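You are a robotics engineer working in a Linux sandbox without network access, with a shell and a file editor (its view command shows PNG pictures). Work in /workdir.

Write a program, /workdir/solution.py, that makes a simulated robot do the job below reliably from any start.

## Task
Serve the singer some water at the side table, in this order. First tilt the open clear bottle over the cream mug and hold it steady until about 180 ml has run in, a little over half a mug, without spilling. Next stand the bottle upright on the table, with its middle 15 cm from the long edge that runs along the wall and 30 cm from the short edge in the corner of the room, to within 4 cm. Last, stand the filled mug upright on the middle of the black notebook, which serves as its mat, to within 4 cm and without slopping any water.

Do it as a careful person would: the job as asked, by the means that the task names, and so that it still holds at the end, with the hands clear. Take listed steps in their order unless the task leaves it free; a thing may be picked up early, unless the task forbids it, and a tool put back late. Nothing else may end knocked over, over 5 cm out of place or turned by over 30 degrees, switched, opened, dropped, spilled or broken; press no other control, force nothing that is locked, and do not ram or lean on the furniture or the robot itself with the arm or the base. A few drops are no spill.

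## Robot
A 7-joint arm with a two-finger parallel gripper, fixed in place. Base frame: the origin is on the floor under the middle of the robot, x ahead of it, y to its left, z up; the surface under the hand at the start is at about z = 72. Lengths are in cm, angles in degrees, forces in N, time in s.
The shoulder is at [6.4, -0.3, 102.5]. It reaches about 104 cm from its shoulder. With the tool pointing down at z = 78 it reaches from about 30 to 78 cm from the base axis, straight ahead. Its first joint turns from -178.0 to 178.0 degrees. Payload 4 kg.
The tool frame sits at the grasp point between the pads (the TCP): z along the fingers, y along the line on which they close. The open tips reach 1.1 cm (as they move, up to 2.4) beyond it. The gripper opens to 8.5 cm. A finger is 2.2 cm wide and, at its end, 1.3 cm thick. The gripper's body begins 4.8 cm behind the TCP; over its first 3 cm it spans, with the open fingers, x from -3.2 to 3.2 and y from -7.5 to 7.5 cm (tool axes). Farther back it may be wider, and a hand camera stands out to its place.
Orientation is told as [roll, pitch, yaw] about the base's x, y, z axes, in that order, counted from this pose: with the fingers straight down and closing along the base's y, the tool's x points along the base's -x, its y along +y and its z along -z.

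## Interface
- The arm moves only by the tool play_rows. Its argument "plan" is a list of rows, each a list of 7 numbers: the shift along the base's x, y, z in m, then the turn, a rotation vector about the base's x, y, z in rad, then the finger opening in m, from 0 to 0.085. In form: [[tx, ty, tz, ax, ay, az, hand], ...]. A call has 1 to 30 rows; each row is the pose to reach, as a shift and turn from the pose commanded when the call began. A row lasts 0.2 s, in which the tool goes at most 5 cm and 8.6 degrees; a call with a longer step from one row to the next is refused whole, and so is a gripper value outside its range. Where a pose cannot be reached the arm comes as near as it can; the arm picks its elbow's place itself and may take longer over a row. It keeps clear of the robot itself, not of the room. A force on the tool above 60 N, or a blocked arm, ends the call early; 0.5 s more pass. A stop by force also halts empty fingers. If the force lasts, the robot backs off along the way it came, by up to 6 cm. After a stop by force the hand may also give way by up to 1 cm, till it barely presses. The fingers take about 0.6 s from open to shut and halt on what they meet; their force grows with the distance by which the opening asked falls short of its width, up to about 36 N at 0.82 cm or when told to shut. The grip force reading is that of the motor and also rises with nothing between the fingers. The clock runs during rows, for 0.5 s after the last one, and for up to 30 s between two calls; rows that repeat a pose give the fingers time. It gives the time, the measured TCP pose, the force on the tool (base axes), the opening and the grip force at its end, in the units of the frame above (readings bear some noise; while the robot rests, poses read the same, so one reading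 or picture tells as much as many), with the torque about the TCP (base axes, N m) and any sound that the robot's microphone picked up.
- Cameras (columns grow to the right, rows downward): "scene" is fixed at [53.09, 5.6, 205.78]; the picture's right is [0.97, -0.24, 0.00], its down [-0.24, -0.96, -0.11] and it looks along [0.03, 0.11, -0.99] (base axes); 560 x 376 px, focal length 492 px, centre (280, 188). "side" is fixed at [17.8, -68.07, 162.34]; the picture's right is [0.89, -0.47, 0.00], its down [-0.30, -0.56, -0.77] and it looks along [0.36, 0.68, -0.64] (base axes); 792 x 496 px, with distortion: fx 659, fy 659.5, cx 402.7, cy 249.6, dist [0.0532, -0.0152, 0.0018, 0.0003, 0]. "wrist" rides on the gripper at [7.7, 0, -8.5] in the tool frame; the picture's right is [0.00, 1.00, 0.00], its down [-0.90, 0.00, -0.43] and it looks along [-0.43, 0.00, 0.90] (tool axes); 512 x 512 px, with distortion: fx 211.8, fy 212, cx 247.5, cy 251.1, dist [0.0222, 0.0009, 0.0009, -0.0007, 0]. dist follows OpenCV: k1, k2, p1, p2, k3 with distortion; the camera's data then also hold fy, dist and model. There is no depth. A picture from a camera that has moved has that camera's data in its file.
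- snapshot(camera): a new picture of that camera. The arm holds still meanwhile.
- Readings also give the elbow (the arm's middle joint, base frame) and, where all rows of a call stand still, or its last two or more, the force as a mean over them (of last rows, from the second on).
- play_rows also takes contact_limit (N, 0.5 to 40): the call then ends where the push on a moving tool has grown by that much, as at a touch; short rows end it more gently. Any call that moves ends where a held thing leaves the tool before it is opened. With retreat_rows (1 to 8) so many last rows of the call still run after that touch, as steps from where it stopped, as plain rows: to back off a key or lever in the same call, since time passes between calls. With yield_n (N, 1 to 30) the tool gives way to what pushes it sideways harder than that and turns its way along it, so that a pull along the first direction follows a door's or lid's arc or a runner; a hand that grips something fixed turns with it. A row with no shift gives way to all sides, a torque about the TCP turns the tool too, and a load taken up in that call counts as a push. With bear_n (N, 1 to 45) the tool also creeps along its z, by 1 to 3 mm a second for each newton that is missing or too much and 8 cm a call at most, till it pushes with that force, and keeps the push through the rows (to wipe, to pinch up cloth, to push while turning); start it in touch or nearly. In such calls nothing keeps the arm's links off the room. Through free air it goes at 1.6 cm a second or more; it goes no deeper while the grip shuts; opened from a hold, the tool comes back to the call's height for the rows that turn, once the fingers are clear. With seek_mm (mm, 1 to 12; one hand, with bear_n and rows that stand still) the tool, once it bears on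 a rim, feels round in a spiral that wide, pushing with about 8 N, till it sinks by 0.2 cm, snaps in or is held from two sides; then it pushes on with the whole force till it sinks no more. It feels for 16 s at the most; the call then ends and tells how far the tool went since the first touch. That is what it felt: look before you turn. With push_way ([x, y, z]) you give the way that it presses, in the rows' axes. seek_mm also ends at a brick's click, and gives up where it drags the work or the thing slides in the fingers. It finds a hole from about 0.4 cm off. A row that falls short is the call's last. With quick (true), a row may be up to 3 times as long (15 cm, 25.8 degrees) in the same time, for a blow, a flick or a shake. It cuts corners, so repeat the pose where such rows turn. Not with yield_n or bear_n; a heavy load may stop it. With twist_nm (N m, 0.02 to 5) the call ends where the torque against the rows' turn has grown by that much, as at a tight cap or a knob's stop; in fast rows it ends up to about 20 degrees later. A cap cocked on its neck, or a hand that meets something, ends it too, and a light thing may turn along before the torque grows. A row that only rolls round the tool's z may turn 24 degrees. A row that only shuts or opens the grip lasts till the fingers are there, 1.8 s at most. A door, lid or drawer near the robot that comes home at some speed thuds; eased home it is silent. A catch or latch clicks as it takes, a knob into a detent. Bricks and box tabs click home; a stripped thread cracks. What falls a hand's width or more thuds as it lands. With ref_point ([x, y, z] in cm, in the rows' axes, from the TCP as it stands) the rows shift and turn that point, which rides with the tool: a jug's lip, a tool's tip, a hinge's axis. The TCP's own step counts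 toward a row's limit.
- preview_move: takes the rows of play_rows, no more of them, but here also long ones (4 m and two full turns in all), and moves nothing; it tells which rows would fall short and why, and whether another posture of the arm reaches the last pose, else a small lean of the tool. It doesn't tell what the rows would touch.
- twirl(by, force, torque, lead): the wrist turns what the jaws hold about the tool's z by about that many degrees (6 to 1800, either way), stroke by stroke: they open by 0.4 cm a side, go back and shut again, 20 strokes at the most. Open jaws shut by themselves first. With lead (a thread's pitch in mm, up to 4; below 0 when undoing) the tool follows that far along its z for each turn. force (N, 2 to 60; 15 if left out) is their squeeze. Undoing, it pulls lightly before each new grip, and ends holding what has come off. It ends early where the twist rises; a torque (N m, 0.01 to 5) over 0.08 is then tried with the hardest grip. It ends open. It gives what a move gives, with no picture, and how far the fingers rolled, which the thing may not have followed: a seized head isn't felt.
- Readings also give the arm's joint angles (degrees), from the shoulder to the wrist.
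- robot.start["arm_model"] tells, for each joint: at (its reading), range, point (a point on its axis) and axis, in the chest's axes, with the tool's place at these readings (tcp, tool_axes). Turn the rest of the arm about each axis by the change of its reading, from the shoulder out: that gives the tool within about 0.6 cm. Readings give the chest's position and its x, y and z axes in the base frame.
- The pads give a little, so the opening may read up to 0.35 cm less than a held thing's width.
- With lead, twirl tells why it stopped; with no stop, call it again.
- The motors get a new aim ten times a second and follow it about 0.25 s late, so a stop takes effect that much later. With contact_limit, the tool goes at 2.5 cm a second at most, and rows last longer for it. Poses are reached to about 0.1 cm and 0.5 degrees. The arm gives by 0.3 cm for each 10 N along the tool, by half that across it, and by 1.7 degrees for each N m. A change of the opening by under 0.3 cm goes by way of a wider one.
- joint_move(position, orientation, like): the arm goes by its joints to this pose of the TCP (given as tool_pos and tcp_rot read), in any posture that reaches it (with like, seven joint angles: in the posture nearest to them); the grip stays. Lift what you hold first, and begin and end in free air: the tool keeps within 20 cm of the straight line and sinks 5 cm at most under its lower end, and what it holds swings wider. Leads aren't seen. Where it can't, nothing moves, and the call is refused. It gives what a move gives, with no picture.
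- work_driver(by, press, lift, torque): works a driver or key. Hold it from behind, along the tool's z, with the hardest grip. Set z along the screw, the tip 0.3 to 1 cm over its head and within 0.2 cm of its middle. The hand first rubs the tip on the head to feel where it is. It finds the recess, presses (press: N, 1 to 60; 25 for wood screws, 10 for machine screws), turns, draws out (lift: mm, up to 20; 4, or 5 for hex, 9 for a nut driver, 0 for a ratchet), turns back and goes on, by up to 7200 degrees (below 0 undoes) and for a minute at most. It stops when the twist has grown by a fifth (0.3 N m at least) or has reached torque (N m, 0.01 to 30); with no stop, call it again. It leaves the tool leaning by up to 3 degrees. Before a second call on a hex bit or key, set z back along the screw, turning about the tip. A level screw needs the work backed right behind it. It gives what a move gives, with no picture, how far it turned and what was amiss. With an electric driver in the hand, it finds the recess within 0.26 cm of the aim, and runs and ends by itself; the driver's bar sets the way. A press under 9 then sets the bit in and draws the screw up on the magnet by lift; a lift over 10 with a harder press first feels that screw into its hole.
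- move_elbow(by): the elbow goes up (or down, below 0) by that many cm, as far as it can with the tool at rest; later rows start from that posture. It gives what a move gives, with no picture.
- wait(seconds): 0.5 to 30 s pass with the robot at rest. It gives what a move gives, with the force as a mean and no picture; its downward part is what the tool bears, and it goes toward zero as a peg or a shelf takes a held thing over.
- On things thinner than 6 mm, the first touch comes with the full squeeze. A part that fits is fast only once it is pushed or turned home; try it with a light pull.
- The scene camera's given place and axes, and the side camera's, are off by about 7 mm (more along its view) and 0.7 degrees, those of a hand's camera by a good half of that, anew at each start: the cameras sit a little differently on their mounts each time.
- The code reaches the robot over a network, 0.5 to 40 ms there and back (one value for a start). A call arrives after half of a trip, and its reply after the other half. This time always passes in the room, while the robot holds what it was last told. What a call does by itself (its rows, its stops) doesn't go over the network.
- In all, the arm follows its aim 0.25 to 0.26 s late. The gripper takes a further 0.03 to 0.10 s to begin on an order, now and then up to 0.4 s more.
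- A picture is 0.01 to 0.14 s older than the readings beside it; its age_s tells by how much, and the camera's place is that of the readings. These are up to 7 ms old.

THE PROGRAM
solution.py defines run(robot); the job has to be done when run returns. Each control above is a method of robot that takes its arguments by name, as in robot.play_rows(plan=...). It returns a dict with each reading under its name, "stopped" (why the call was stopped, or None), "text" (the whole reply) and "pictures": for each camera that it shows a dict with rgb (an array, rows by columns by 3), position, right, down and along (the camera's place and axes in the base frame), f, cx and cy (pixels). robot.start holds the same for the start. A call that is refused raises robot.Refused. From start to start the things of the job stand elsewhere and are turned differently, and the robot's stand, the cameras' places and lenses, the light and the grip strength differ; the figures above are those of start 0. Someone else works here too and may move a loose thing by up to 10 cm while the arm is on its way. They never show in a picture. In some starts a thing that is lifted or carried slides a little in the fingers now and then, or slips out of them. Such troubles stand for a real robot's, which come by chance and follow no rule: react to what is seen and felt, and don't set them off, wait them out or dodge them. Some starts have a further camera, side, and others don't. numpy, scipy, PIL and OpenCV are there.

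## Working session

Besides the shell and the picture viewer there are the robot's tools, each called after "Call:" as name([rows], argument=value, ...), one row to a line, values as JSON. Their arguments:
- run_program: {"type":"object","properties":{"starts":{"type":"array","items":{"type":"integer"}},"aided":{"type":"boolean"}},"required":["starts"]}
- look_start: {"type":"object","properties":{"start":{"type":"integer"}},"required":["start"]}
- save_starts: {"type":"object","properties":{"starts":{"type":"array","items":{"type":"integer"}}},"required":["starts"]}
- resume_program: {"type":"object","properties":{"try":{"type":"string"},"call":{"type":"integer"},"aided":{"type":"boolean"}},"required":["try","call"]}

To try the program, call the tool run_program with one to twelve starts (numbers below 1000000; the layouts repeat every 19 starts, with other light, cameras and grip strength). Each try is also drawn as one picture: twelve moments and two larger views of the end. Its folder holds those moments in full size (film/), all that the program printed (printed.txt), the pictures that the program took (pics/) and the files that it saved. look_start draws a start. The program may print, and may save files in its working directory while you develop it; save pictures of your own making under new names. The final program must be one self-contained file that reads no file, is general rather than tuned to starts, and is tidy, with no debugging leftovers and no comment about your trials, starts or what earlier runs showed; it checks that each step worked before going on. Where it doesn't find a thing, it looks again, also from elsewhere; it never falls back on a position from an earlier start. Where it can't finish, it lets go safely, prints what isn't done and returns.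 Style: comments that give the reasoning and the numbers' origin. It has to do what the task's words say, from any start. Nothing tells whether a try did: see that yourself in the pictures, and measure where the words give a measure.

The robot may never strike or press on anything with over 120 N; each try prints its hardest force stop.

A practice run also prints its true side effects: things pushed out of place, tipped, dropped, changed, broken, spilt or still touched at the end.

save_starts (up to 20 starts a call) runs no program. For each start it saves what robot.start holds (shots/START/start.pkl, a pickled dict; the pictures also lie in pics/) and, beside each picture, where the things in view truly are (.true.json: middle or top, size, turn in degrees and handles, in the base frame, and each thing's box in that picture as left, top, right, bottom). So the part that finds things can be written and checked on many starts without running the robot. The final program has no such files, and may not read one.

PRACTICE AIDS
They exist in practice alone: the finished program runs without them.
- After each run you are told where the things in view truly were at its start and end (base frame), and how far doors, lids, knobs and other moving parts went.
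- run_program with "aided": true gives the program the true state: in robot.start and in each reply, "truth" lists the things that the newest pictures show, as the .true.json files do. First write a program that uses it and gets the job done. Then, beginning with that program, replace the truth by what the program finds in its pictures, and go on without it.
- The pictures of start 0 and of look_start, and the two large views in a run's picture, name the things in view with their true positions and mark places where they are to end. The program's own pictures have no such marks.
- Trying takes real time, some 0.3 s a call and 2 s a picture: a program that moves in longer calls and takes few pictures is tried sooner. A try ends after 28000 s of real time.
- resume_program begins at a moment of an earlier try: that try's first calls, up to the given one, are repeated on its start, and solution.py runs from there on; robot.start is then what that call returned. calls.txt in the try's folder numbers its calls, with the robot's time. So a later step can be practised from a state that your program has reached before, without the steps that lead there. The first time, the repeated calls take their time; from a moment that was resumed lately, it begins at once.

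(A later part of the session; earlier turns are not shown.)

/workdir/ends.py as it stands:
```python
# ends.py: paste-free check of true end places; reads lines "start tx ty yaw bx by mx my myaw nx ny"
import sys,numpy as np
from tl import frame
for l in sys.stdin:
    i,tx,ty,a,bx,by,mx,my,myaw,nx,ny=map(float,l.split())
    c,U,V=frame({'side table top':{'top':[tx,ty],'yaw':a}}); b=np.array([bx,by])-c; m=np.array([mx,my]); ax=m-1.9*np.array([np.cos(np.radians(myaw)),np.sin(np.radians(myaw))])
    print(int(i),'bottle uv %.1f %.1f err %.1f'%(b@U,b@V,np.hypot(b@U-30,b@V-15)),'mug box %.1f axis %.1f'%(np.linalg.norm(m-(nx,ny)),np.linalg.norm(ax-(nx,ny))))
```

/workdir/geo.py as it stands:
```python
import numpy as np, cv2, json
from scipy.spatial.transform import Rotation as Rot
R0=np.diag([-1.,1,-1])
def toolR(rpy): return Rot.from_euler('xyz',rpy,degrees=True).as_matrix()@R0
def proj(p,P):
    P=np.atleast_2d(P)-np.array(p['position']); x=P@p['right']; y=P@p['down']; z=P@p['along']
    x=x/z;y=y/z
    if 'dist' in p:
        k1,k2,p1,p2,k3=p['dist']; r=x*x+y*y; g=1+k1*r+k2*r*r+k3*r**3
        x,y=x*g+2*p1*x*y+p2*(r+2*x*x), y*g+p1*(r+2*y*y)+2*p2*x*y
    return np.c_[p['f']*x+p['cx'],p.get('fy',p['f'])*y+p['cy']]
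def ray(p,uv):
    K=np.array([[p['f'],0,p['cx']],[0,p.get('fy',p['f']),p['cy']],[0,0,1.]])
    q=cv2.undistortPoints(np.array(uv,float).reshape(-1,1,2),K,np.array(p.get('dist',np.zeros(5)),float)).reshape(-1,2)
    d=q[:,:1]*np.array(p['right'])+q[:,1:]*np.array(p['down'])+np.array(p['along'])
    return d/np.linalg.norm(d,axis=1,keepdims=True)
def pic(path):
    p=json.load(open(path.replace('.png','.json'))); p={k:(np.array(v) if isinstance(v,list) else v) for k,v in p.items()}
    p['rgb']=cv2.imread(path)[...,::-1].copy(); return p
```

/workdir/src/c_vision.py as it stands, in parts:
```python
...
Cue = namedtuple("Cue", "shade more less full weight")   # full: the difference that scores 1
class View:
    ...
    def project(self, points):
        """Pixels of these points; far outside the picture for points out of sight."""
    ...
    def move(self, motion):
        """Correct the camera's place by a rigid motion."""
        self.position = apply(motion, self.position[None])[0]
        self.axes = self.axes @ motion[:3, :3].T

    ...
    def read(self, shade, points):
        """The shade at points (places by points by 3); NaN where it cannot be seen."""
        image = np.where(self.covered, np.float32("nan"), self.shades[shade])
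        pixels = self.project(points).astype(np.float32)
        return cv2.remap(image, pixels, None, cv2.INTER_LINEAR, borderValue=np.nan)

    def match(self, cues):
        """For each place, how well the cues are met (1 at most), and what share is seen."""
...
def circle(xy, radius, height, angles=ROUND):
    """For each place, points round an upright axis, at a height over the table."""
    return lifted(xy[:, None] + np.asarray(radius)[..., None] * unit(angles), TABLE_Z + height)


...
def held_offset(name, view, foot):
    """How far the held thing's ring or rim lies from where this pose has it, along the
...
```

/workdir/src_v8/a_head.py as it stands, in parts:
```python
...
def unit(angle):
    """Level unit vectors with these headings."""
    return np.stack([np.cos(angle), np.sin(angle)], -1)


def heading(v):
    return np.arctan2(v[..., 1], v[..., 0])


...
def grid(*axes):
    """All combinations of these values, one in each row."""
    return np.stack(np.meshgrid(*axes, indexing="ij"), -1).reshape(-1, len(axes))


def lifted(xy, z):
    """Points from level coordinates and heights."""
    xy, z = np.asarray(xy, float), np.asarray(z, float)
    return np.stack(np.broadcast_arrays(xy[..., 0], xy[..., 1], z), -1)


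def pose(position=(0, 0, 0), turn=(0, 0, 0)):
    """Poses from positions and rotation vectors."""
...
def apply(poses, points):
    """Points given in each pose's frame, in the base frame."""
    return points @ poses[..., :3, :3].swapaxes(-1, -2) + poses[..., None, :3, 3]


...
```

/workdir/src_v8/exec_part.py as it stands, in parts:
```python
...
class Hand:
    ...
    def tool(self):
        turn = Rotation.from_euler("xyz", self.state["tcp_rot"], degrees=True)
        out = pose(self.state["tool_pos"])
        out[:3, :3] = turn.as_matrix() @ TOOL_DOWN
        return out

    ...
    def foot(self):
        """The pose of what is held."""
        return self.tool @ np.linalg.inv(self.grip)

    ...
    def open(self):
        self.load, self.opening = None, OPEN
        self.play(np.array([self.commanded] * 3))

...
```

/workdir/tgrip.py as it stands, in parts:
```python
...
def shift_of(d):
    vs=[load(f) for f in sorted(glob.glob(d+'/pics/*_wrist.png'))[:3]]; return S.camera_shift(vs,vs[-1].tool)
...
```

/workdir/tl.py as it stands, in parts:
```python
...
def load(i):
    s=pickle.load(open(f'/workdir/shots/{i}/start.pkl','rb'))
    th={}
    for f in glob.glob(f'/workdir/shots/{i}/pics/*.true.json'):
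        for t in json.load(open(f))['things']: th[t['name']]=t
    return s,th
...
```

```bash
cd /workdir; python3 ends.py <<'E'
89 59.0 20.2 135 46.3 48.8 67.4 -4.5 78 67.2 -6.0
90 59.0 20.2 135 48.3 48.1 72.0 -10.2 39 70.9 -11.2
91 62.6 23.7 135 52.0 51.3 81.8 -14.9 -57 80.3 -12.6
92 55.5 23.7 135 44.7 51.6 90.2 -11.7 35 88.7 -11.8
93 27.5 51.0 180 0.5 62.5 69.3 37.5 108 70.3 36.6
94 59.0 27.2 135 48.2 55.4 85.1 -8.3 68 84.5 -10.1
95 59.0 20.2 135 47.8 48.7 87.2 -10.6 -69 86.5 -9.3
96 51.0 -27.5 90 63.3 0.5 53.6 -64.0 -37 52.1 -62.8
97 59.0 20.2 135 46.1 48.8 71.0 -5.8 30 69.7 -5.9
98 62.6 23.7 135 51.6 51.8 83.1 5.0 -80 83.2 6.5
99 37.8 41.4 135 26.9 68.5 82.5 13.0 -1 80.8 13.3
100 51.0 -27.5 90 63.0 -0.2 48.3 -59.3 -99 48.8 -57.4
E
export OMP_NUM_THREADS=1; cat > tholds.py <<'E'
# per hold: forward/up offsets of the held thing in every wrist picture, relative to the hold's first picture
import sys,glob,numpy as np,solution as S,tgrip as G
for d in sys.argv[1:]:
    sh=G.shift_of(d); fs=sorted(glob.glob(d+'/pics/*.png'),key=lambda f:int(f.split('/')[-1][:3]))[3:]
    calls=[l.split()[3] for l in open(d+'/calls.txt')]; snaps=[i for i,c in enumerate(calls) if c=='snapshot']; assert len(snaps)==len(fs)
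    hold=None; out=[]
    for i,f in zip(snaps,fs):
        if 'wrist' not in f: continue
        if calls[i-3:i+3]==['snapshot','play_rows','play_rows','snapshot','play_rows','wait']:
            T=G.load(f).tool; pitch=np.arcsin(min(1,-T[2,2])); name='bottle' if T[2,3]>81 else 'mug'; hold=[name,S.hold(pitch,T[2,3]-72),[],f[-13:-10]]; out.append(hold)
        elif hold and 'play_rows play_rows play_rows play_rows' in ' '.join(calls[last:i]) and name and calls[i-5:i].count('play_rows')==5 or hold and 'joint_move' in calls[last:i]: hold=None
        last=i
        if hold:
            v=G.load(f); v.move(S.pose(v.tool[:3,:3]@sh)); o,s=S.held_offset(hold[0],v,v.tool@np.linalg.inv(hold[1])); hold[2].append([o[0],o[2],s])
    txt=[]
    for name,_,r,n in out:
        r=np.array(r); a=r[:,:2]-r[0,:2]; still=abs(a[:,1])<.45
        txt.append(f'{name}@{n} n{len(r)} fwd<={abs(a[still,0]).max():.2f} down {-a[:,1].min():.1f} sc>={r[:,2].min():.2f}')
    print(d[-3:],' | '.join(txt),flush=True)
E
(python3 tholds.py runs/017_start{89,90,91,92,93,94} & python3 tholds.py runs/017_start{95,96,97,98,99,100}; wait)
```

```text
89 bottle uv 28.2 15.5 err 1.9 mug box 1.5 axis 0.4
90 bottle uv 30.1 14.5 err 0.5 mug box 1.5 axis 0.4
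91 bottle uv 30.4 14.7 err 0.5 mug box 2.7 axis 0.8
92 bottle uv 30.0 14.6 err 0.4 mug box 1.5 axis 1.0
93 bottle uv 30.4 15.2 err 0.4 mug box 1.3 axis 1.0
94 bottle uv 29.8 14.4 err 0.6 mug box 1.9 axis 0.1
95 bottle uv 29.3 14.5 err 0.9 mug box 1.5 axis 0.5
96 bottle uv 29.4 14.4 err 0.8 mug box 1.9 axis 0.1
97 bottle uv 28.1 15.6 err 2.0 mug box 1.3 axis 0.9
98 bottle uv 29.8 14.6 err 0.5 mug box 1.5 axis 0.6
99 bottle uv 30.5 15.2 err 0.6 mug box 1.7 axis 0.3
100 bottle uv 30.1 14.7 err 0.3 mug box 2.0 axis 0.2
t95 bottle@030 n30 fwd<=0.12 down 3.3 sc>=0.25 | mug@148 n18 fwd<=0.04 down 2.3 sc>=0.27
t89 bottle@025 n28 fwd<=0.03 down 3.5 sc>=0.33 | mug@141 n22 fwd<=0.10 down 0.1 sc>=0.33
t90 bottle@032 n30 fwd<=0.06 down 3.4 sc>=0.29 | mug@147 n20 fwd<=0.04 down 3.1 sc>=0.25
t96 bottle@029 n28 fwd<=0.03 down 3.2 sc>=0.24 | mug@139 n16 fwd<=0.06 down 3.3 sc>=0.22
t91 bottle@026 n28 fwd<=0.13 down 3.2 sc>=0.29 | mug@140 n16 fwd<=0.06 down 2.7 sc>=0.23
t97 bottle@028 n17 fwd<=1.16 down 0.3 sc>=0.74 | bottle@110 n25 fwd<=0.55 down 3.3 sc>=0.33 | mug@205 n25 fwd<=0.08 down 0.8 sc>=0.32
t92 bottle@029 n35 fwd<=0.20 down 3.4 sc>=0.33 | mug@155 n9 fwd<=0.03 down 3.5 sc>=0.40 | mug@201 n6 fwd<=0.02 down 3.3 sc>=0.50 | mug@243 n21 fwd<=0.02 down 2.4 sc>=0.26
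t98 bottle@026 n2 fwd<=0.00 down 2.9 sc>=0.58 | bottle@061 n28 fwd<=0.02 down 3.3 sc>=0.35 | mug@167 n6 fwd<=0.01 down 2.8 sc>=0.55 | mug@208 n25 fwd<=0.15 down 2.5 sc>=0.16
t93 bottle@034 n43 fwd<=0.42 down 3.3 sc>=0.31 | mug@181 n14 fwd<=0.05 down 3.1 sc>=0.23
t99 bottle@029 n45 fwd<=0.25 down 1.4 sc>=0.73 | mug@186 n33 fwd<=0.16 down 3.3 sc>=0.24
t94 bottle@027 n28 fwd<=0.15 down 3.4 sc>=0.31 | mug@140 n26 fwd<=0.08 down 2.9 sc>=0.20
100 bottle@028 n28 fwd<=0.14 down 3.1 sc>=0.23 | mug@139 n20 fwd<=0.04 down 3.3 sc>=0.24
```

```bash
cd /workdir && python3 - <<'E'
import cv2,glob,numpy as np,tgrip as G,solution as S
ends={89:(67.4,-4.5,78),90:(72.0,-10.2,39),91:(81.8,-14.9,-57),92:(90.2,-11.7,35),93:(69.3,37.5,108),94:(85.1,-8.3,68),95:(87.2,-10.6,-69),96:(53.6,-64,-37),97:(71,-5.8,30),98:(83.1,5,-80),99:(82.5,13,-1),100:(48.3,-59.3,-99)}
R=[]
for s,(x,y,a) in ends.items():
    fs=sorted(glob.glob(f'runs/017_start{s}/pics/*_wrist.png')); f=fs[-2]
    im=cv2.imread(f)[40:400,76:436].copy(); cv2.putText(im,f'{s} {f[-13:-10]}',(3,15),0,.6,(0,255,0),1); R.append(im)
cv2.imwrite('pics/b.jpg',np.vstack([np.hstack(R[k:k+4]) for k in (0,4,8)]))
E
```

```text
(no output)
```

View /workdir/pics/b.jpg

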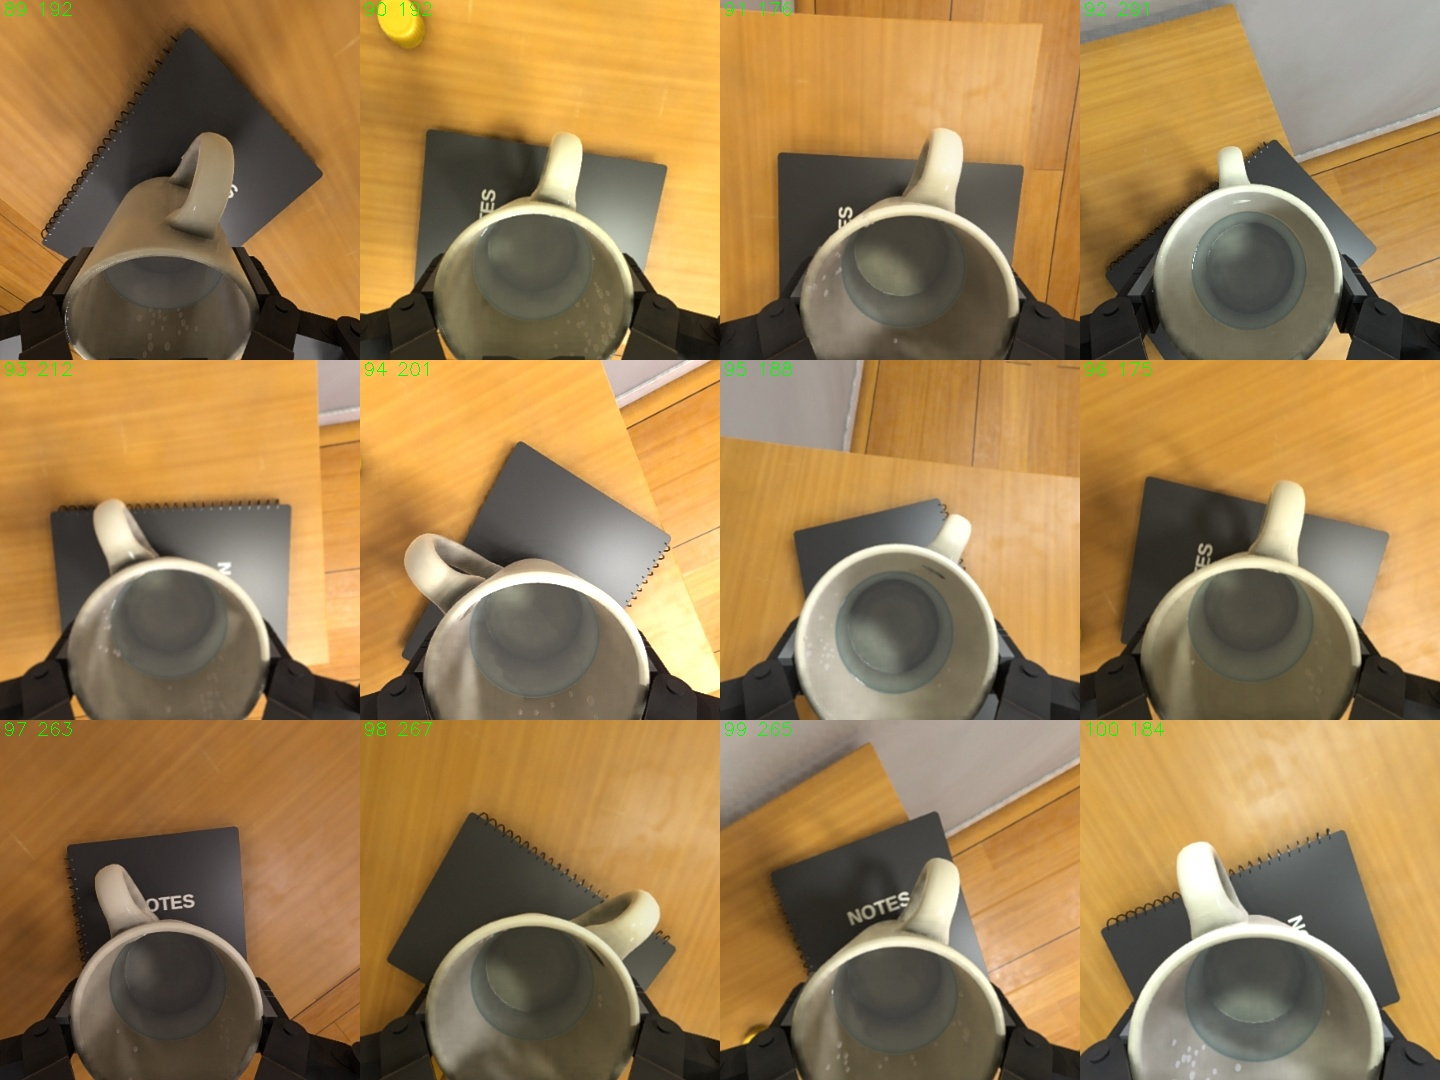

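```bash
cd /workdir && export OMP_NUM_THREADS=1; python3 - <<'E'
s=open('tholds.py').read()
s=s.replace("r=np.array(r); a=","r=np.array(r); r=r[:-1] if r[-1,2]<.38 else r; a=").replace("print(d[-3:]","print(d[14:]")
open('tholds.py','w').write(s)
E
cat > twater.py <<'E'
# water level in the held mug, from the last wrist pictures before it is stood down
import sys,glob,cv2,numpy as np,solution as S,tgrip as G
R=[]
for d in sys.argv[1:]:
    sh=G.shift_of(d); fs=sorted(glob.glob(d+'/pics/*_wrist.png')); res=[]
    for f in fs[-6:-1:2]:
        v=G.load(f); v.move(S.pose(v.tool[:3,:3]@sh)); T=v.tool; yaw=S.heading(np.cross(T[:3,1],(0,0,-1))); p=np.arcsin(min(1,-T[2,2]))
        h=9.5-min(3.2,(4.35-3.9*np.cos(p))/np.sin(p)); foot=T@np.linalg.inv(S.hold(p,h)); o,sc=S.held_offset('mug',v,foot); foot=foot@S.pose(o)
        im=cv2.GaussianBlur(cv2.imread(f).astype(np.float32),(0,0),1); v.shades['b']=np.log(im[...,0]+8)-np.log(im[...,2]+8)
        ang=np.radians(np.arange(100,261,5) if p>1.1 else np.arange(0,360,6)); t=S.grid(np.arange(3.2,3.8,.025),np.arange(3.5,7.5,.04))
        pts=lambda g:S.apply(foot,S.lifted((t[:,:1,None]+g)*S.unit(ang),t[:,1:]).reshape(-1,3)).reshape(len(t),-1,3)
        s=v.match([S.Cue('b',pts(-.1),pts(.1),.12,1)])[0]; r,z=t[s>s.max()-.015].mean(0)
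        m=abs(t[:,0]-3.5)<.01; z2=t[m][s[m]>s[m].max()-.015,1].mean(); res.append((r,z,z2,s.max()))
    im=cv2.imread(f)
    for q in v.project(S.apply(foot,S.lifted(r*S.unit(np.radians(np.arange(0,360,10))),z))): cv2.circle(im,tuple(q.round().astype(int).tolist()),1,(0,0,255),-1)
    for zz,c in((.6,(0,255,255)),(9.5,(0,255,0))):
        for q in v.project(S.apply(foot,S.lifted((3.5)*S.unit(np.radians(np.arange(0,360,10))),zz))): cv2.circle(im,tuple(q.round().astype(int).tolist()),1,c,-1)
    R.append(cv2.resize(im[190:420,126:376],None,fx=1.6,fy=1.6)); print(d[14:],'pitch %.0f'%np.degrees(p),np.median(res,0).round(2),open(d+'/printed.txt').read().split('Done: ')[1][:6],flush=True)
cv2.imwrite('pics/b.jpg',np.vstack([np.hstack(R[k:k+4]) for k in range(0,len(R),4)]))
E
(python3 twater.py runs/017_start{89,90,91,92,93,94,95,96,97,98,99,100} > w.txt & python3 tholds.py runs/017_start{92,93,97,98,99,89,90,91,94,95,96,100}; wait); cat w.txt
```

```text
92 bottle@029 n34 fwd<=0.20 down 1.4 sc>=0.75 | mug@155 n9 fwd<=0.03 down 3.5 sc>=0.40 | mug@201 n6 fwd<=0.02 down 3.3 sc>=0.50 | mug@243 n20 fwd<=0.02 down 0.7 sc>=0.73
93 bottle@034 n42 fwd<=0.42 down 0.6 sc>=0.64 | mug@181 n13 fwd<=0.05 down 0.3 sc>=0.60
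97 bottle@028 n17 fwd<=1.16 down 0.3 sc>=0.74 | bottle@110 n24 fwd<=0.55 down 0.4 sc>=0.74 | mug@205 n24 fwd<=0.08 down 0.8 sc>=0.50
98 bottle@026 n2 fwd<=0.00 down 2.9 sc>=0.58 | bottle@061 n27 fwd<=0.02 down 0.0 sc>=0.84 | mug@167 n6 fwd<=0.01 down 2.8 sc>=0.55 | mug@208 n24 fwd<=0.15 down 0.3 sc>=0.68
99 bottle@029 n45 fwd<=0.25 down 1.4 sc>=0.73 | mug@186 n32 fwd<=0.16 down 0.6 sc>=0.50
89 bottle@025 n27 fwd<=0.03 down 0.0 sc>=0.80 | mug@141 n21 fwd<=0.10 down 0.1 sc>=0.46
90 bottle@032 n29 fwd<=0.06 down 0.0 sc>=0.80 | mug@147 n19 fwd<=0.04 down 0.3 sc>=0.63
91 bottle@026 n27 fwd<=0.13 down 0.0 sc>=0.80 | mug@140 n15 fwd<=0.06 down 0.2 sc>=0.71
94 bottle@027 n27 fwd<=0.15 down 0.0 sc>=0.75 | mug@140 n25 fwd<=0.08 down 0.1 sc>=0.62
95 bottle@030 n29 fwd<=0.12 down 0.0 sc>=0.77 | mug@148 n17 fwd<=0.04 down 0.0 sc>=0.80
96 bottle@029 n27 fwd<=0.03 down 0.0 sc>=0.82 | mug@139 n15 fwd<=0.06 down 0.2 sc>=0.61
100 bottle@028 n27 fwd<=0.14 down 0.0 sc>=0.79 | mug@139 n19 fwd<=0.04 down 0.1 sc>=0.80
89 pitch 90 [3.57 5.63 5.72 0.77] 175 ml
90 pitch 72 [3.44 5.54 5.42 0.91] 169 ml
91 pitch 72 [3.37 5.84 5.62 0.82] 178 ml
92 pitch 55 [3.22 6.49 5.54 0.86] 180 ml
93 pitch 72 [3.32 5.64 5.32 0.84] 168 ml
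94 pitch 72 [3.39 5.95 5.78 0.88] 178 ml
95 pitch 55 [3.49 5.15 5.1  0.78] 167 ml
96 pitch 72 [3.4  5.67 5.5  0.87] 176 ml
97 pitch 72 [3.3  6.25 5.9  0.91] 179 ml
98 pitch 72 [3.33 5.81 5.54 0.83] 180 ml
99 pitch 72 [3.48 5.57 5.54 0.9 ] 183 ml
100 pitch 72 [3.36 5.9  5.72 0.82] 174 ml
```

View /workdir/pics/b.jpg

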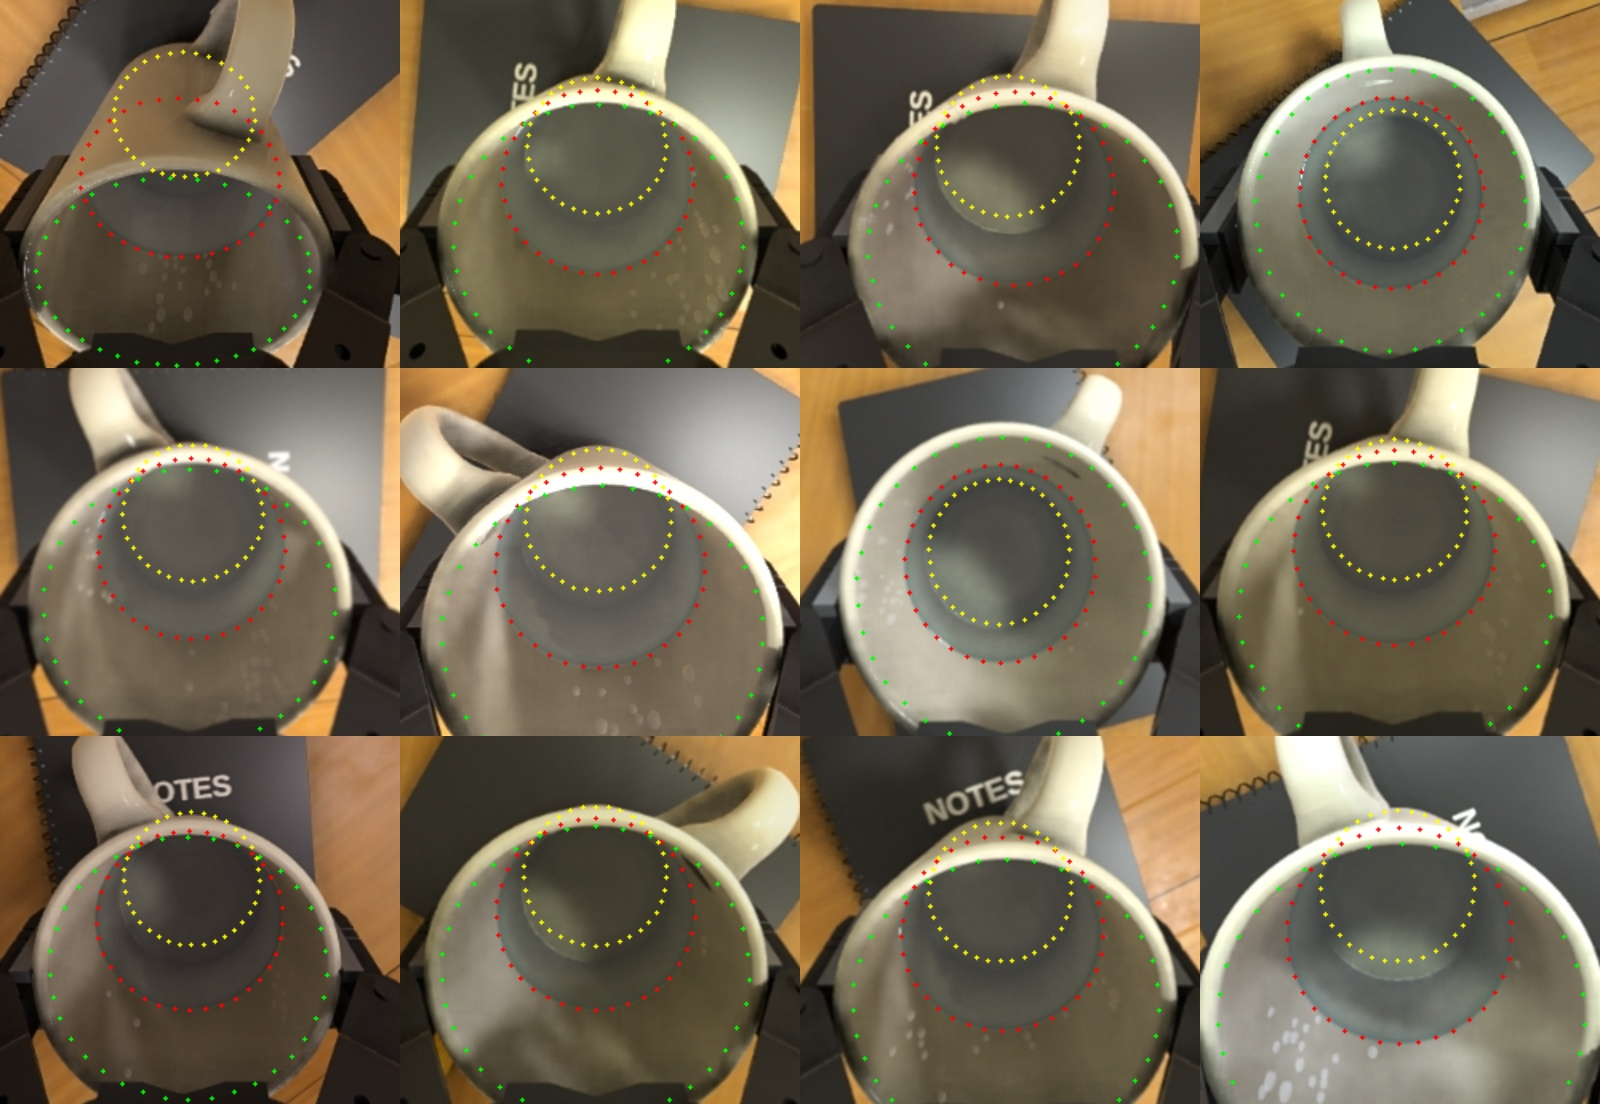

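```bash
cd /workdir && export OMP_NUM_THREADS=1; L=$(ls runs/017_start97/pics | grep wrist.png | cut -c1-3 | awk '$1>=28 && $1<=85' | tr '\n' ' '); python3 tgrip.py runs/017_start97 $L | cut -c1-70; awk '{printf "%s:%s ", $1,substr($4,1,1)}' runs/017_start97/calls.txt | cut -c1-560
```

```text
[ 0.14  0.21 -0.14]
028 8: [-1.4   0.   -0.25] 0.73 18: [0.31 0.   0.04] 0.82
032 8: [-1.39  0.   -0.25] 0.72 18: [0.33 0.   0.04] 0.82
034 8: [-1.39  0.   -0.25] 0.72 18: [0.33 0.   0.04] 0.81
038 8: [-1.39  0.   -0.25] 0.71 18: [0.32 0.   0.04] 0.81
040 8: [-1.39  0.   -0.25] 0.72 18: [0.31 0.   0.04] 0.82
043 8: [-1.41  0.   -0.26] 0.73 18: [0.31 0.   0.04] 0.81
045 8: [-1.41  0.   -0.25] 0.72 18: [0.31 0.   0.04] 0.81
048 8: [-1.37  0.   -0.25] 0.72 18: [0.34 0.   0.04] 0.81
050 8: [-1.37  0.   -0.25] 0.71 18: [0.34 0.   0.04] 0.81
057 8: [-1.5   0.   -0.31] 0.67 18: [ 0.18  0.   -0.  ] 0.75
059 8: [-1.52  0.   -0.31] 0.66 18: [0.17 0.   0.  ] 0.74
063 8: [-1.54  0.   -0.32] 0.67 18: [0.16 0.   0.  ] 0.75
066 8: [-1.54  0.   -0.32] 0.67 18: [0.17 0.   0.01] 0.75
070 8: [-2.28 -0.05 -0.72] 0.64 18: [-0.84  0.   -0.22] 0.75
073 8: [-2.24 -0.05 -0.71] 0.63 18: [-0.85  0.01 -0.22] 0.74
075 8: [-2.47  0.   -0.73] 0.64 18: [-0.83  0.   -0.22] 0.75
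079 8: [-2.47  0.   -0.72] 0.67 18: [-0.83  0.   -0.21] 0.81
1:j 2:j 3:j 4:s 5:j 6:j 7:s 8:s 9:s 10:j 11:j 12:j 13:s 14:s 15:s 16:p 17:s 18:p 19:s 20:p 21:p 22:s 23:p 24:w 25:s 26:s 27:s 28:s 29:p 30:s 31:s 32:s 33:s 34:p 35:s 36:s 37:s 38:s 39:p 40:s 41:s 42:s 43:s 44:w 45:p 46:w 47:s 48:s 49:s 50:s 51:p 52:w 53:s 54:p 55:w 56:s 57:p 58:w 59:s 60:p 61:w 62:s 63:p 64:s 65:p 66:p 67:s 68:p 69:p 70:p 71:p 72:p 73:p 74:s 75:j 76:j 77:s 78:j 79:j 80:s 81:j 82:j 83:j 84:s 85:s 86:s 87:p 88:s 89:p 90:s 91:p 92:p 93:s 94:p 95:w 96:s 97:s 98:s 99:s 100:p 101:s 102:s 103:s 104:s 105:p 106:s 107:s 108:s 109:s 110:w 111:p 11
```

```bash
cd /workdir && python3 - <<'E'
import cv2,numpy as np
R=[]
for n in ('028','066','070','075','079'):
    im=cv2.imread(f'runs/017_start97/pics/{n}_wrist.png')[:420,60:440].copy(); cv2.putText(im,n,(3,15),0,.6,(0,255,0),1); R.append(im)
cv2.imwrite('pics/a.jpg',np.hstack(R))
E
```

```text
(no output)
```

View /workdir/pics/a.jpg

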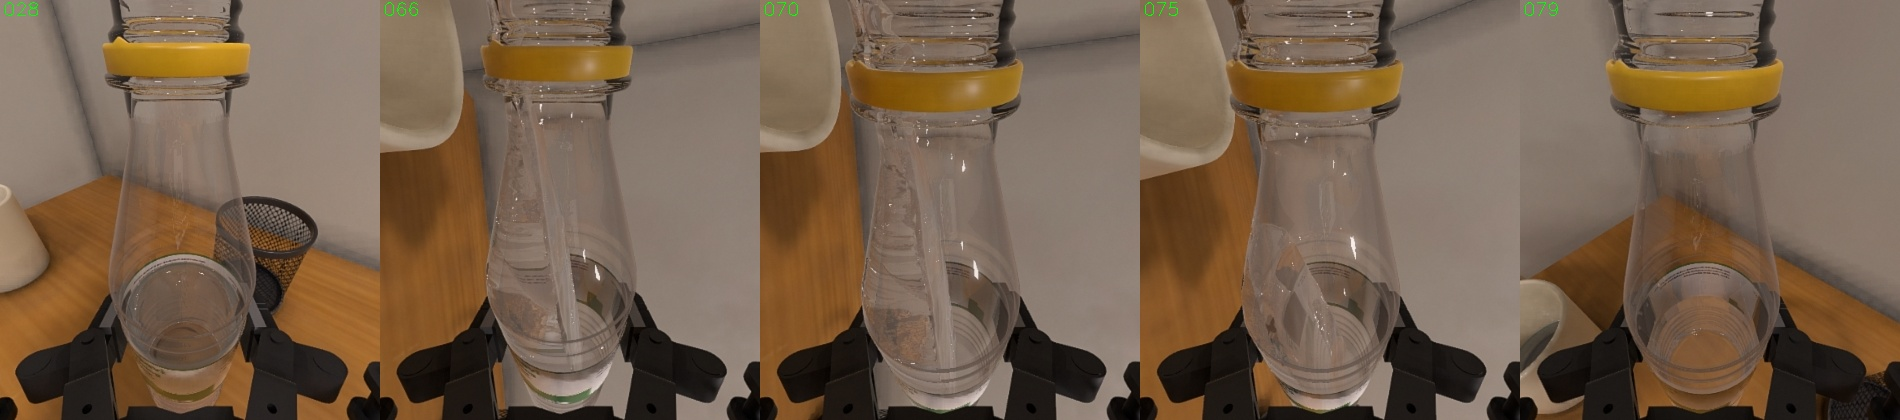

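View /workdir/runs/017_start97/film.png

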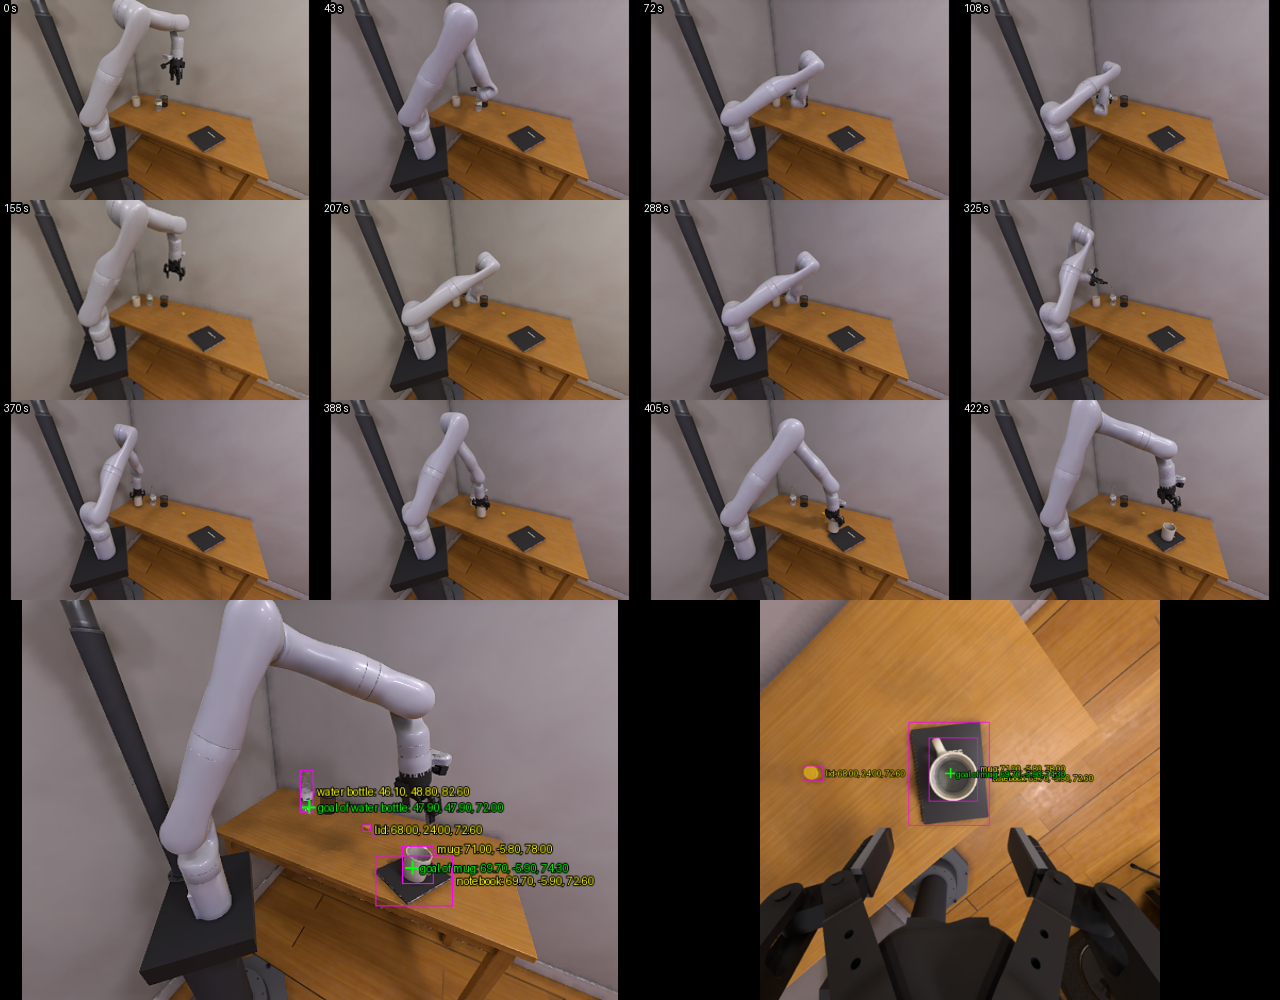

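Call:
save_starts(starts=[1013,2500,7777,12345,54321,99991,123457,200003,314159,400009,500001,654321,700010,808080,900017,999983])

```text
shots/1013: start.pkl, pics/000_scene.true.json, pics/000_wrist.true.json, pics/000_side.true.json
shots/2500: start.pkl, pics/000_scene.true.json, pics/000_wrist.true.json, pics/000_side.true.json
shots/7777: start.pkl, pics/000_scene.true.json, pics/000_wrist.true.json, pics/000_side.true.json
shots/12345: start.pkl, pics/000_scene.true.json, pics/000_wrist.true.json, pics/000_side.true.json
shots/54321: start.pkl, pics/000_scene.true.json, pics/000_wrist.true.json, pics/000_side.true.json
shots/99991: start.pkl, pics/000_scene.true.json, pics/000_wrist.true.json, pics/000_side.true.json
shots/123457: start.pkl, pics/000_scene.true.json, pics/000_wrist.true.json, pics/000_side.true.json
shots/200003: start.pkl, pics/000_scene.true.json, pics/000_wrist.true.json, pics/000_side.true.json
shots/314159: start.pkl, pics/000_scene.true.json, pics/000_wrist.true.json, pics/000_side.true.json
shots/400009: start.pkl, pics/000_scene.true.json, pics/000_wrist.true.json, pics/000_side.true.json
shots/500001: start.pkl, pics/000_scene.true.json, pics/000_wrist.true.json, pics/000_side.true.json
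shots/654321: start.pkl, pics/000_scene.true.json, pics/000_wrist.true.json, pics/000_side.true.json
shots/700010: start.pkl, pics/000_scene.true.json, pics/000_wrist.true.json, pics/000_side.true.json
shots/808080: start.pkl, pics/000_scene.true.json, pics/000_wrist.true.json, pics/000_side.true.json
shots/900017: start.pkl, pics/000_scene.true.json, pics/000_wrist.true.json, pics/000_side.true.json
shots/999983: start.pkl, pics/000_scene.true.json, pics/000_wrist.true.json, pics/000_side.true.json
```

```bash
cd /workdir; for d in shots/*; do s=${d#shots/}; [ $s -gt 100 ] && echo -n "$s($((s%19))):$(ls $d/pics | grep png | sed 's/000_//;s/.png//' | tr '\n' ',') "; done; echo
```

```text
1013(6):scene,side,wrist, 12345(14):scene,side,wrist, 123457(14):scene,side,wrist, 200003(9):scene,side,wrist, 2500(11):scene,side,wrist, 314159(13):scene,side,wrist, 400009(2):scene,side,wrist, 500001(16):scene,side,wrist, 54321(0):scene,side,wrist, 654321(18):scene,side,wrist, 700010(12):scene,side,wrist, 7777(6):scene,side,wrist, 808080(10):scene,side,wrist, 900017(6):scene,side,wrist, 99991(13):scene,side,wrist, 999983(13):scene,side,wrist, 
```

Call:
run_program(starts=[19006,95007,171008,247009,323010,399011,475012,551003,627010,703014,779017,855000], aided=false)

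```text
start 19006: the program ran to its end; ended at 309 s after 163 calls; force stops 0; side effects: none; picture: runs/019_start19006/film.png
truly, at the start (base frame, cm): water bottle middle [46.6, 44.1, 82.6], turned -50.0 degrees; mug middle [25.9, 50.4, 76.7], turned -60.0 degrees; side table top top [62.6, 23.7, 72.0], turned 135.0 degrees; notebook middle [63.5, 10.6, 72.6], turned 50.0 degrees
truly, at the end (base frame, cm): water bottle middle [52.0, 51.3, 82.6], turned -79.0 degrees; mug middle [62.5, 9.2, 78.0], turned -119.0 degrees; side table top top [62.6, 23.7, 72.0], turned 135.0 degrees; notebook middle [63.5, 10.6, 72.6], turned 50.0 degrees; lid middle [76.4, 22.6, 72.6], turned 135.0 degrees; pen pot middle [64.7, 42.8, 76.9], turned 135.0 degrees
Done: 185 ml poured, the bottle 0.4 cm and the mug 0.2 cm from their places

start 95007: the program ran to its end; ended at 442 s after 269 calls; force stops 0; side effects: none; picture: runs/019_start95007/film.png
truly, at the start (base frame, cm): water bottle middle [42.6, 17.0, 82.6], turned 14.0 degrees; mug middle [22.1, 40.5, 76.7], turned -23.0 degrees; side table top top [66.1, 20.2, 72.0], turned 135.0 degrees; notebook middle [71.2, -1.1, 72.6], turned 173.0 degrees
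truly, at the end (base frame, cm): water bottle middle [54.1, 48.4, 82.6], turned -78.0 degrees; mug middle [70.9, -2.8, 78.0], turned -96.0 degrees; side table top top [66.1, 20.2, 72.0], turned 135.0 degrees; notebook middle [71.2, -1.1, 72.6], turned 173.0 degrees; lid middle [76.1, 22.9, 72.6], turned 135.0 degrees
While trying to stand the mug on the notebook: the mug has slid in the fingers
Done: 177 ml poured, the bottle 1.1 cm and the mug 0.1 cm from their places

start 171008: the program ran to its end; ended at 383 s after 211 calls; force stops 0; side effects: none; picture: runs/019_start171008/film.png
truly, at the start (base frame, cm): water bottle middle [42.1, 17.5, 82.6], turned 50.0 degrees; mug middle [21.6, 34.7, 76.7], turned 47.0 degrees; side table top top [62.6, 16.6, 72.0], turned 135.0 degrees; notebook middle [74.3, -8.3, 72.6], turned -91.0 degrees
truly, at the end (base frame, cm): water bottle middle [51.6, 44.6, 82.6], turned 27.0 degrees; mug middle [75.7, -8.9, 78.0], turned -18.0 degrees; side table top top [62.6, 16.6, 72.0], turned 135.0 degrees; notebook middle [74.3, -8.3, 72.6], turned -91.0 degrees; lid middle [76.7, 15.3, 72.6], turned 135.0 degrees
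While trying to pour 180 ml into the mug: the bottle did not come up
Done: 196 ml poured, the bottle 0.2 cm and the mug 0.3 cm from their places

start 247009: the program ran to its end; ended at 309 s after 189 calls; force stops 0; side effects: none; picture: runs/019_start247009/film.png
truly, at the start (base frame, cm): water bottle middle [56.5, 14.2, 82.6], turned -5.0 degrees; mug middle [39.5, 49.2, 76.7], turned -125.0 degrees; side table top top [62.6, 16.6, 72.0], turned 135.0 degrees; notebook middle [67.6, -8.1, 72.6], turned 18.0 degrees
truly, at the end (base frame, cm): water bottle middle [51.1, 44.5, 82.6], turned -26.0 degrees; mug middle [67.8, -9.7, 78.0], turned -88.0 degrees; side table top top [62.6, 16.6, 72.0], turned 135.0 degrees; notebook middle [67.6, -8.1, 72.6], turned 18.0 degrees; lid middle [73.3, 18.7, 72.6], turned 135.0 degrees
Done: 171 ml poured, the bottle 0.6 cm and the mug 0.0 cm from their places

start 323010: the program ran to its end; ended at 471 s after 290 calls; force stops 0; side effects: none; picture: runs/019_start323010/film.png
truly, at the start (base frame, cm): water bottle middle [54.1, -3.1, 82.6], turned 6.0 degrees; mug middle [40.0, 30.4, 76.7], turned 5.0 degrees; side table top top [51.0, -22.5, 72.0], turned 90.0 degrees; notebook middle [41.5, -37.2, 72.6], turned 138.0 degrees; lid middle [60.0, -27.8, 72.6], turned 90.0 degrees; pen pot middle [66.0, -5.3, 76.9], turned 90.0 degrees
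truly, at the end (base frame, cm): water bottle middle [62.9, 5.8, 82.6], turned 3.0 degrees; mug middle [40.7, -38.5, 78.0], turned -104.0 degrees; side table top top [51.0, -22.5, 72.0], turned 90.0 degrees; notebook middle [41.5, -37.2, 72.6], turned 138.0 degrees; lid middle [60.0, -27.8, 72.6], turned 90.0 degrees; pen pot middle [66.0, -5.3, 76.9], turned 90.0 degrees
While trying to stand the bottle on its spot: the bottle has slid in the fingers
While finding room to let go: no safe way was found to stand the bottle down
While finding room to let go: no safe way was found to stand the bottle down
While finding room to let go: no safe way was found to stand the bottle down
Done: 183 ml poured, the bottle 1.0 cm and the mug 0.2 cm from their places

start 399011: the program ran to its end; ended at 293 s after 174 calls; force stops 0; side effects: none; picture: runs/019_start399011/film.png
truly, at the start (base frame, cm): water bottle middle [57.4, -35.7, 82.6], turned 91.0 degrees; mug middle [64.8, -17.0, 76.7], turned -10.0 degrees; side table top top [51.0, -32.5, 72.0], turned 90.0 degrees; notebook middle [36.2, -50.0, 72.6], turned 152.0 degrees
truly, at the end (base frame, cm): water bottle middle [63.5, -5.2, 82.6], turned 94.0 degrees; mug middle [37.0, -51.0, 78.0], turned -49.0 degrees; side table top top [51.0, -32.5, 72.0], turned 90.0 degrees; notebook middle [36.2, -50.0, 72.6], turned 152.0 degrees; lid middle [60.0, -58.7, 72.6], turned 90.0 degrees; pen pot middle [66.0, -36.2, 76.9], turned 90.0 degrees
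Done: 190 ml poured, the bottle 0.1 cm and the mug 0.3 cm from their places

start 475012: the program ran to its end; ended at 338 s after 196 calls; force stops 0; side effects: none; picture: runs/019_start475012/film.png
truly, at the start (base frame, cm): water bottle middle [37.3, -20.1, 82.6], turned -74.0 degrees; mug middle [36.1, 4.5, 76.7], turned -66.0 degrees; side table top top [51.0, -22.5, 72.0], turned 90.0 degrees; notebook middle [53.1, -63.8, 72.6], turned -154.0 degrees
truly, at the end (base frame, cm): water bottle middle [63.1, 4.9, 82.6], turned -56.0 degrees; mug middle [53.5, -64.8, 78.0], turned -46.0 degrees; side table top top [51.0, -22.5, 72.0], turned 90.0 degrees; notebook middle [53.1, -63.8, 72.6], turned -154.0 degrees; lid middle [60.0, -43.5, 72.6], turned 90.0 degrees
Done: 185 ml poured, the bottle 0.3 cm and the mug 0.6 cm from their places

start 551003: the program ran to its end; ended at 302 s after 174 calls; force stops 0; side effects: none; picture: runs/019_start551003/film.png
truly, at the start (base frame, cm): water bottle middle [35.3, 25.0, 82.6], turned 58.0 degrees; mug middle [24.9, 47.7, 76.7], turned -43.0 degrees; side table top top [62.6, 23.7, 72.0], turned 135.0 degrees; notebook middle [83.2, 6.5, 72.6], turned 119.0 degrees
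truly, at the end (base frame, cm): water bottle middle [51.9, 52.0, 82.6], turned 15.0 degrees; mug middle [81.5, 5.6, 78.0], turned -148.0 degrees; side table top top [62.6, 23.7, 72.0], turned 135.0 degrees; notebook middle [83.2, 6.5, 72.6], turned 119.0 degrees; lid middle [77.4, 21.6, 72.6], turned 135.0 degrees; pen pot middle [65.8, 41.7, 76.9], turned 135.0 degrees
Done: 178 ml poured, the bottle 0.3 cm and the mug 0.2 cm from their places

start 627010: the program ran to its end; ended at 333 s after 203 calls; force stops 0; side effects: none; picture: runs/019_start627010/film.png
truly, at the start (base frame, cm): water bottle middle [54.1, -3.1, 82.6], turned 6.0 degrees; mug middle [40.0, 30.4, 76.7], turned 5.0 degrees; side table top top [51.0, -22.5, 72.0], turned 90.0 degrees; notebook middle [41.5, -37.2, 72.6], turned 138.0 degrees; lid middle [60.0, -27.8, 72.6], turned 90.0 degrees
truly, at the end (base frame, cm): water bottle middle [62.5, 6.0, 82.6], turned -72.0 degrees; mug middle [40.0, -38.3, 78.0], turned -125.0 degrees; side table top top [51.0, -22.5, 72.0], turned 90.0 degrees; notebook middle [41.5, -37.2, 72.6], turned 138.0 degrees; lid middle [60.0, -27.8, 72.6], turned 90.0 degrees; pen pot middle [66.0, -5.3, 76.9], turned 90.0 degrees
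Done: 178 ml poured, the bottle 1.5 cm and the mug 0.1 cm from their places

start 703014: the program ran to its end; ended at 323 s after 182 calls; force stops 0; side effects: none; picture: runs/019_start703014/film.png
truly, at the start (base frame, cm): water bottle middle [58.7, 1.8, 82.6], turned -75.0 degrees; mug middle [28.2, 38.2, 76.7], turned 127.0 degrees; side table top top [59.0, 20.2, 72.0], turned 135.0 degrees; notebook middle [70.9, -11.2, 72.6], turned 44.0 degrees
truly, at the end (base frame, cm): water bottle middle [48.0, 48.4, 82.6], turned -39.0 degrees; mug middle [72.0, -10.3, 78.0], turned 39.0 degrees; side table top top [59.0, 20.2, 72.0], turned 135.0 degrees; notebook middle [70.9, -11.2, 72.6], turned 44.0 degrees; lid middle [72.9, 9.3, 72.6], turned 135.0 degrees
Done: 190 ml poured, the bottle 0.2 cm and the mug 0.6 cm from their places

start 779017: the program ran to its end; ended at 401 s after 230 calls; force stops 0; side effects: none; picture: runs/019_start779017/film.png
truly, at the start (base frame, cm): water bottle middle [36.3, 51.0, 82.6], turned 147.0 degrees; mug middle [36.4, 34.7, 76.7], turned -177.0 degrees; side table top top [27.5, 51.0, 72.0], turned -180.0 degrees; notebook middle [70.3, 36.6, 72.6], turned -96.0 degrees; pen pot middle [38.3, 66.0, 76.9], turned 180.0 degrees
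truly, at the end (base frame, cm): water bottle middle [-0.3, 62.9, 82.6], turned -96.0 degrees; mug middle [70.6, 37.5, 78.0], turned 85.0 degrees; side table top top [27.5, 51.0, 72.0], turned -180.0 degrees; notebook middle [70.3, 36.6, 72.6], turned -96.0 degrees; lid middle [60.8, 60.0, 72.6], turned -180.0 degrees
While trying to stand the bottle on its spot: the bottle has slid in the fingers
Done: 186 ml poured, the bottle 0.3 cm and the mug 0.4 cm from their places

start 855000: the program ran to its end; ended at 319 s after 175 calls; force stops 0; side effects: none; picture: runs/019_start855000/film.png
truly, at the start (base frame, cm): water bottle middle [54.8, 6.7, 82.6], turned -78.0 degrees; mug middle [35.0, 17.3, 76.7], turned -132.0 degrees; side table top top [59.0, 20.2, 72.0], turned 135.0 degrees; notebook middle [86.5, -9.3, 72.6], turned 66.0 degrees
truly, at the end (base frame, cm): water bottle middle [47.9, 48.4, 82.6], turned -26.0 degrees; mug middle [87.2, -10.8, 78.0], turned -69.0 degrees; side table top top [59.0, 20.2, 72.0], turned 135.0 degrees; notebook middle [86.6, -9.3, 72.6], turned 66.0 degrees; lid middle [82.9, 9.1, 72.6], turned 135.0 degrees; pen pot middle [71.2, 29.2, 76.9], turned 135.0 degrees
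Done: 176 ml poured, the bottle 0.8 cm and the mug 0.1 cm from their places
```

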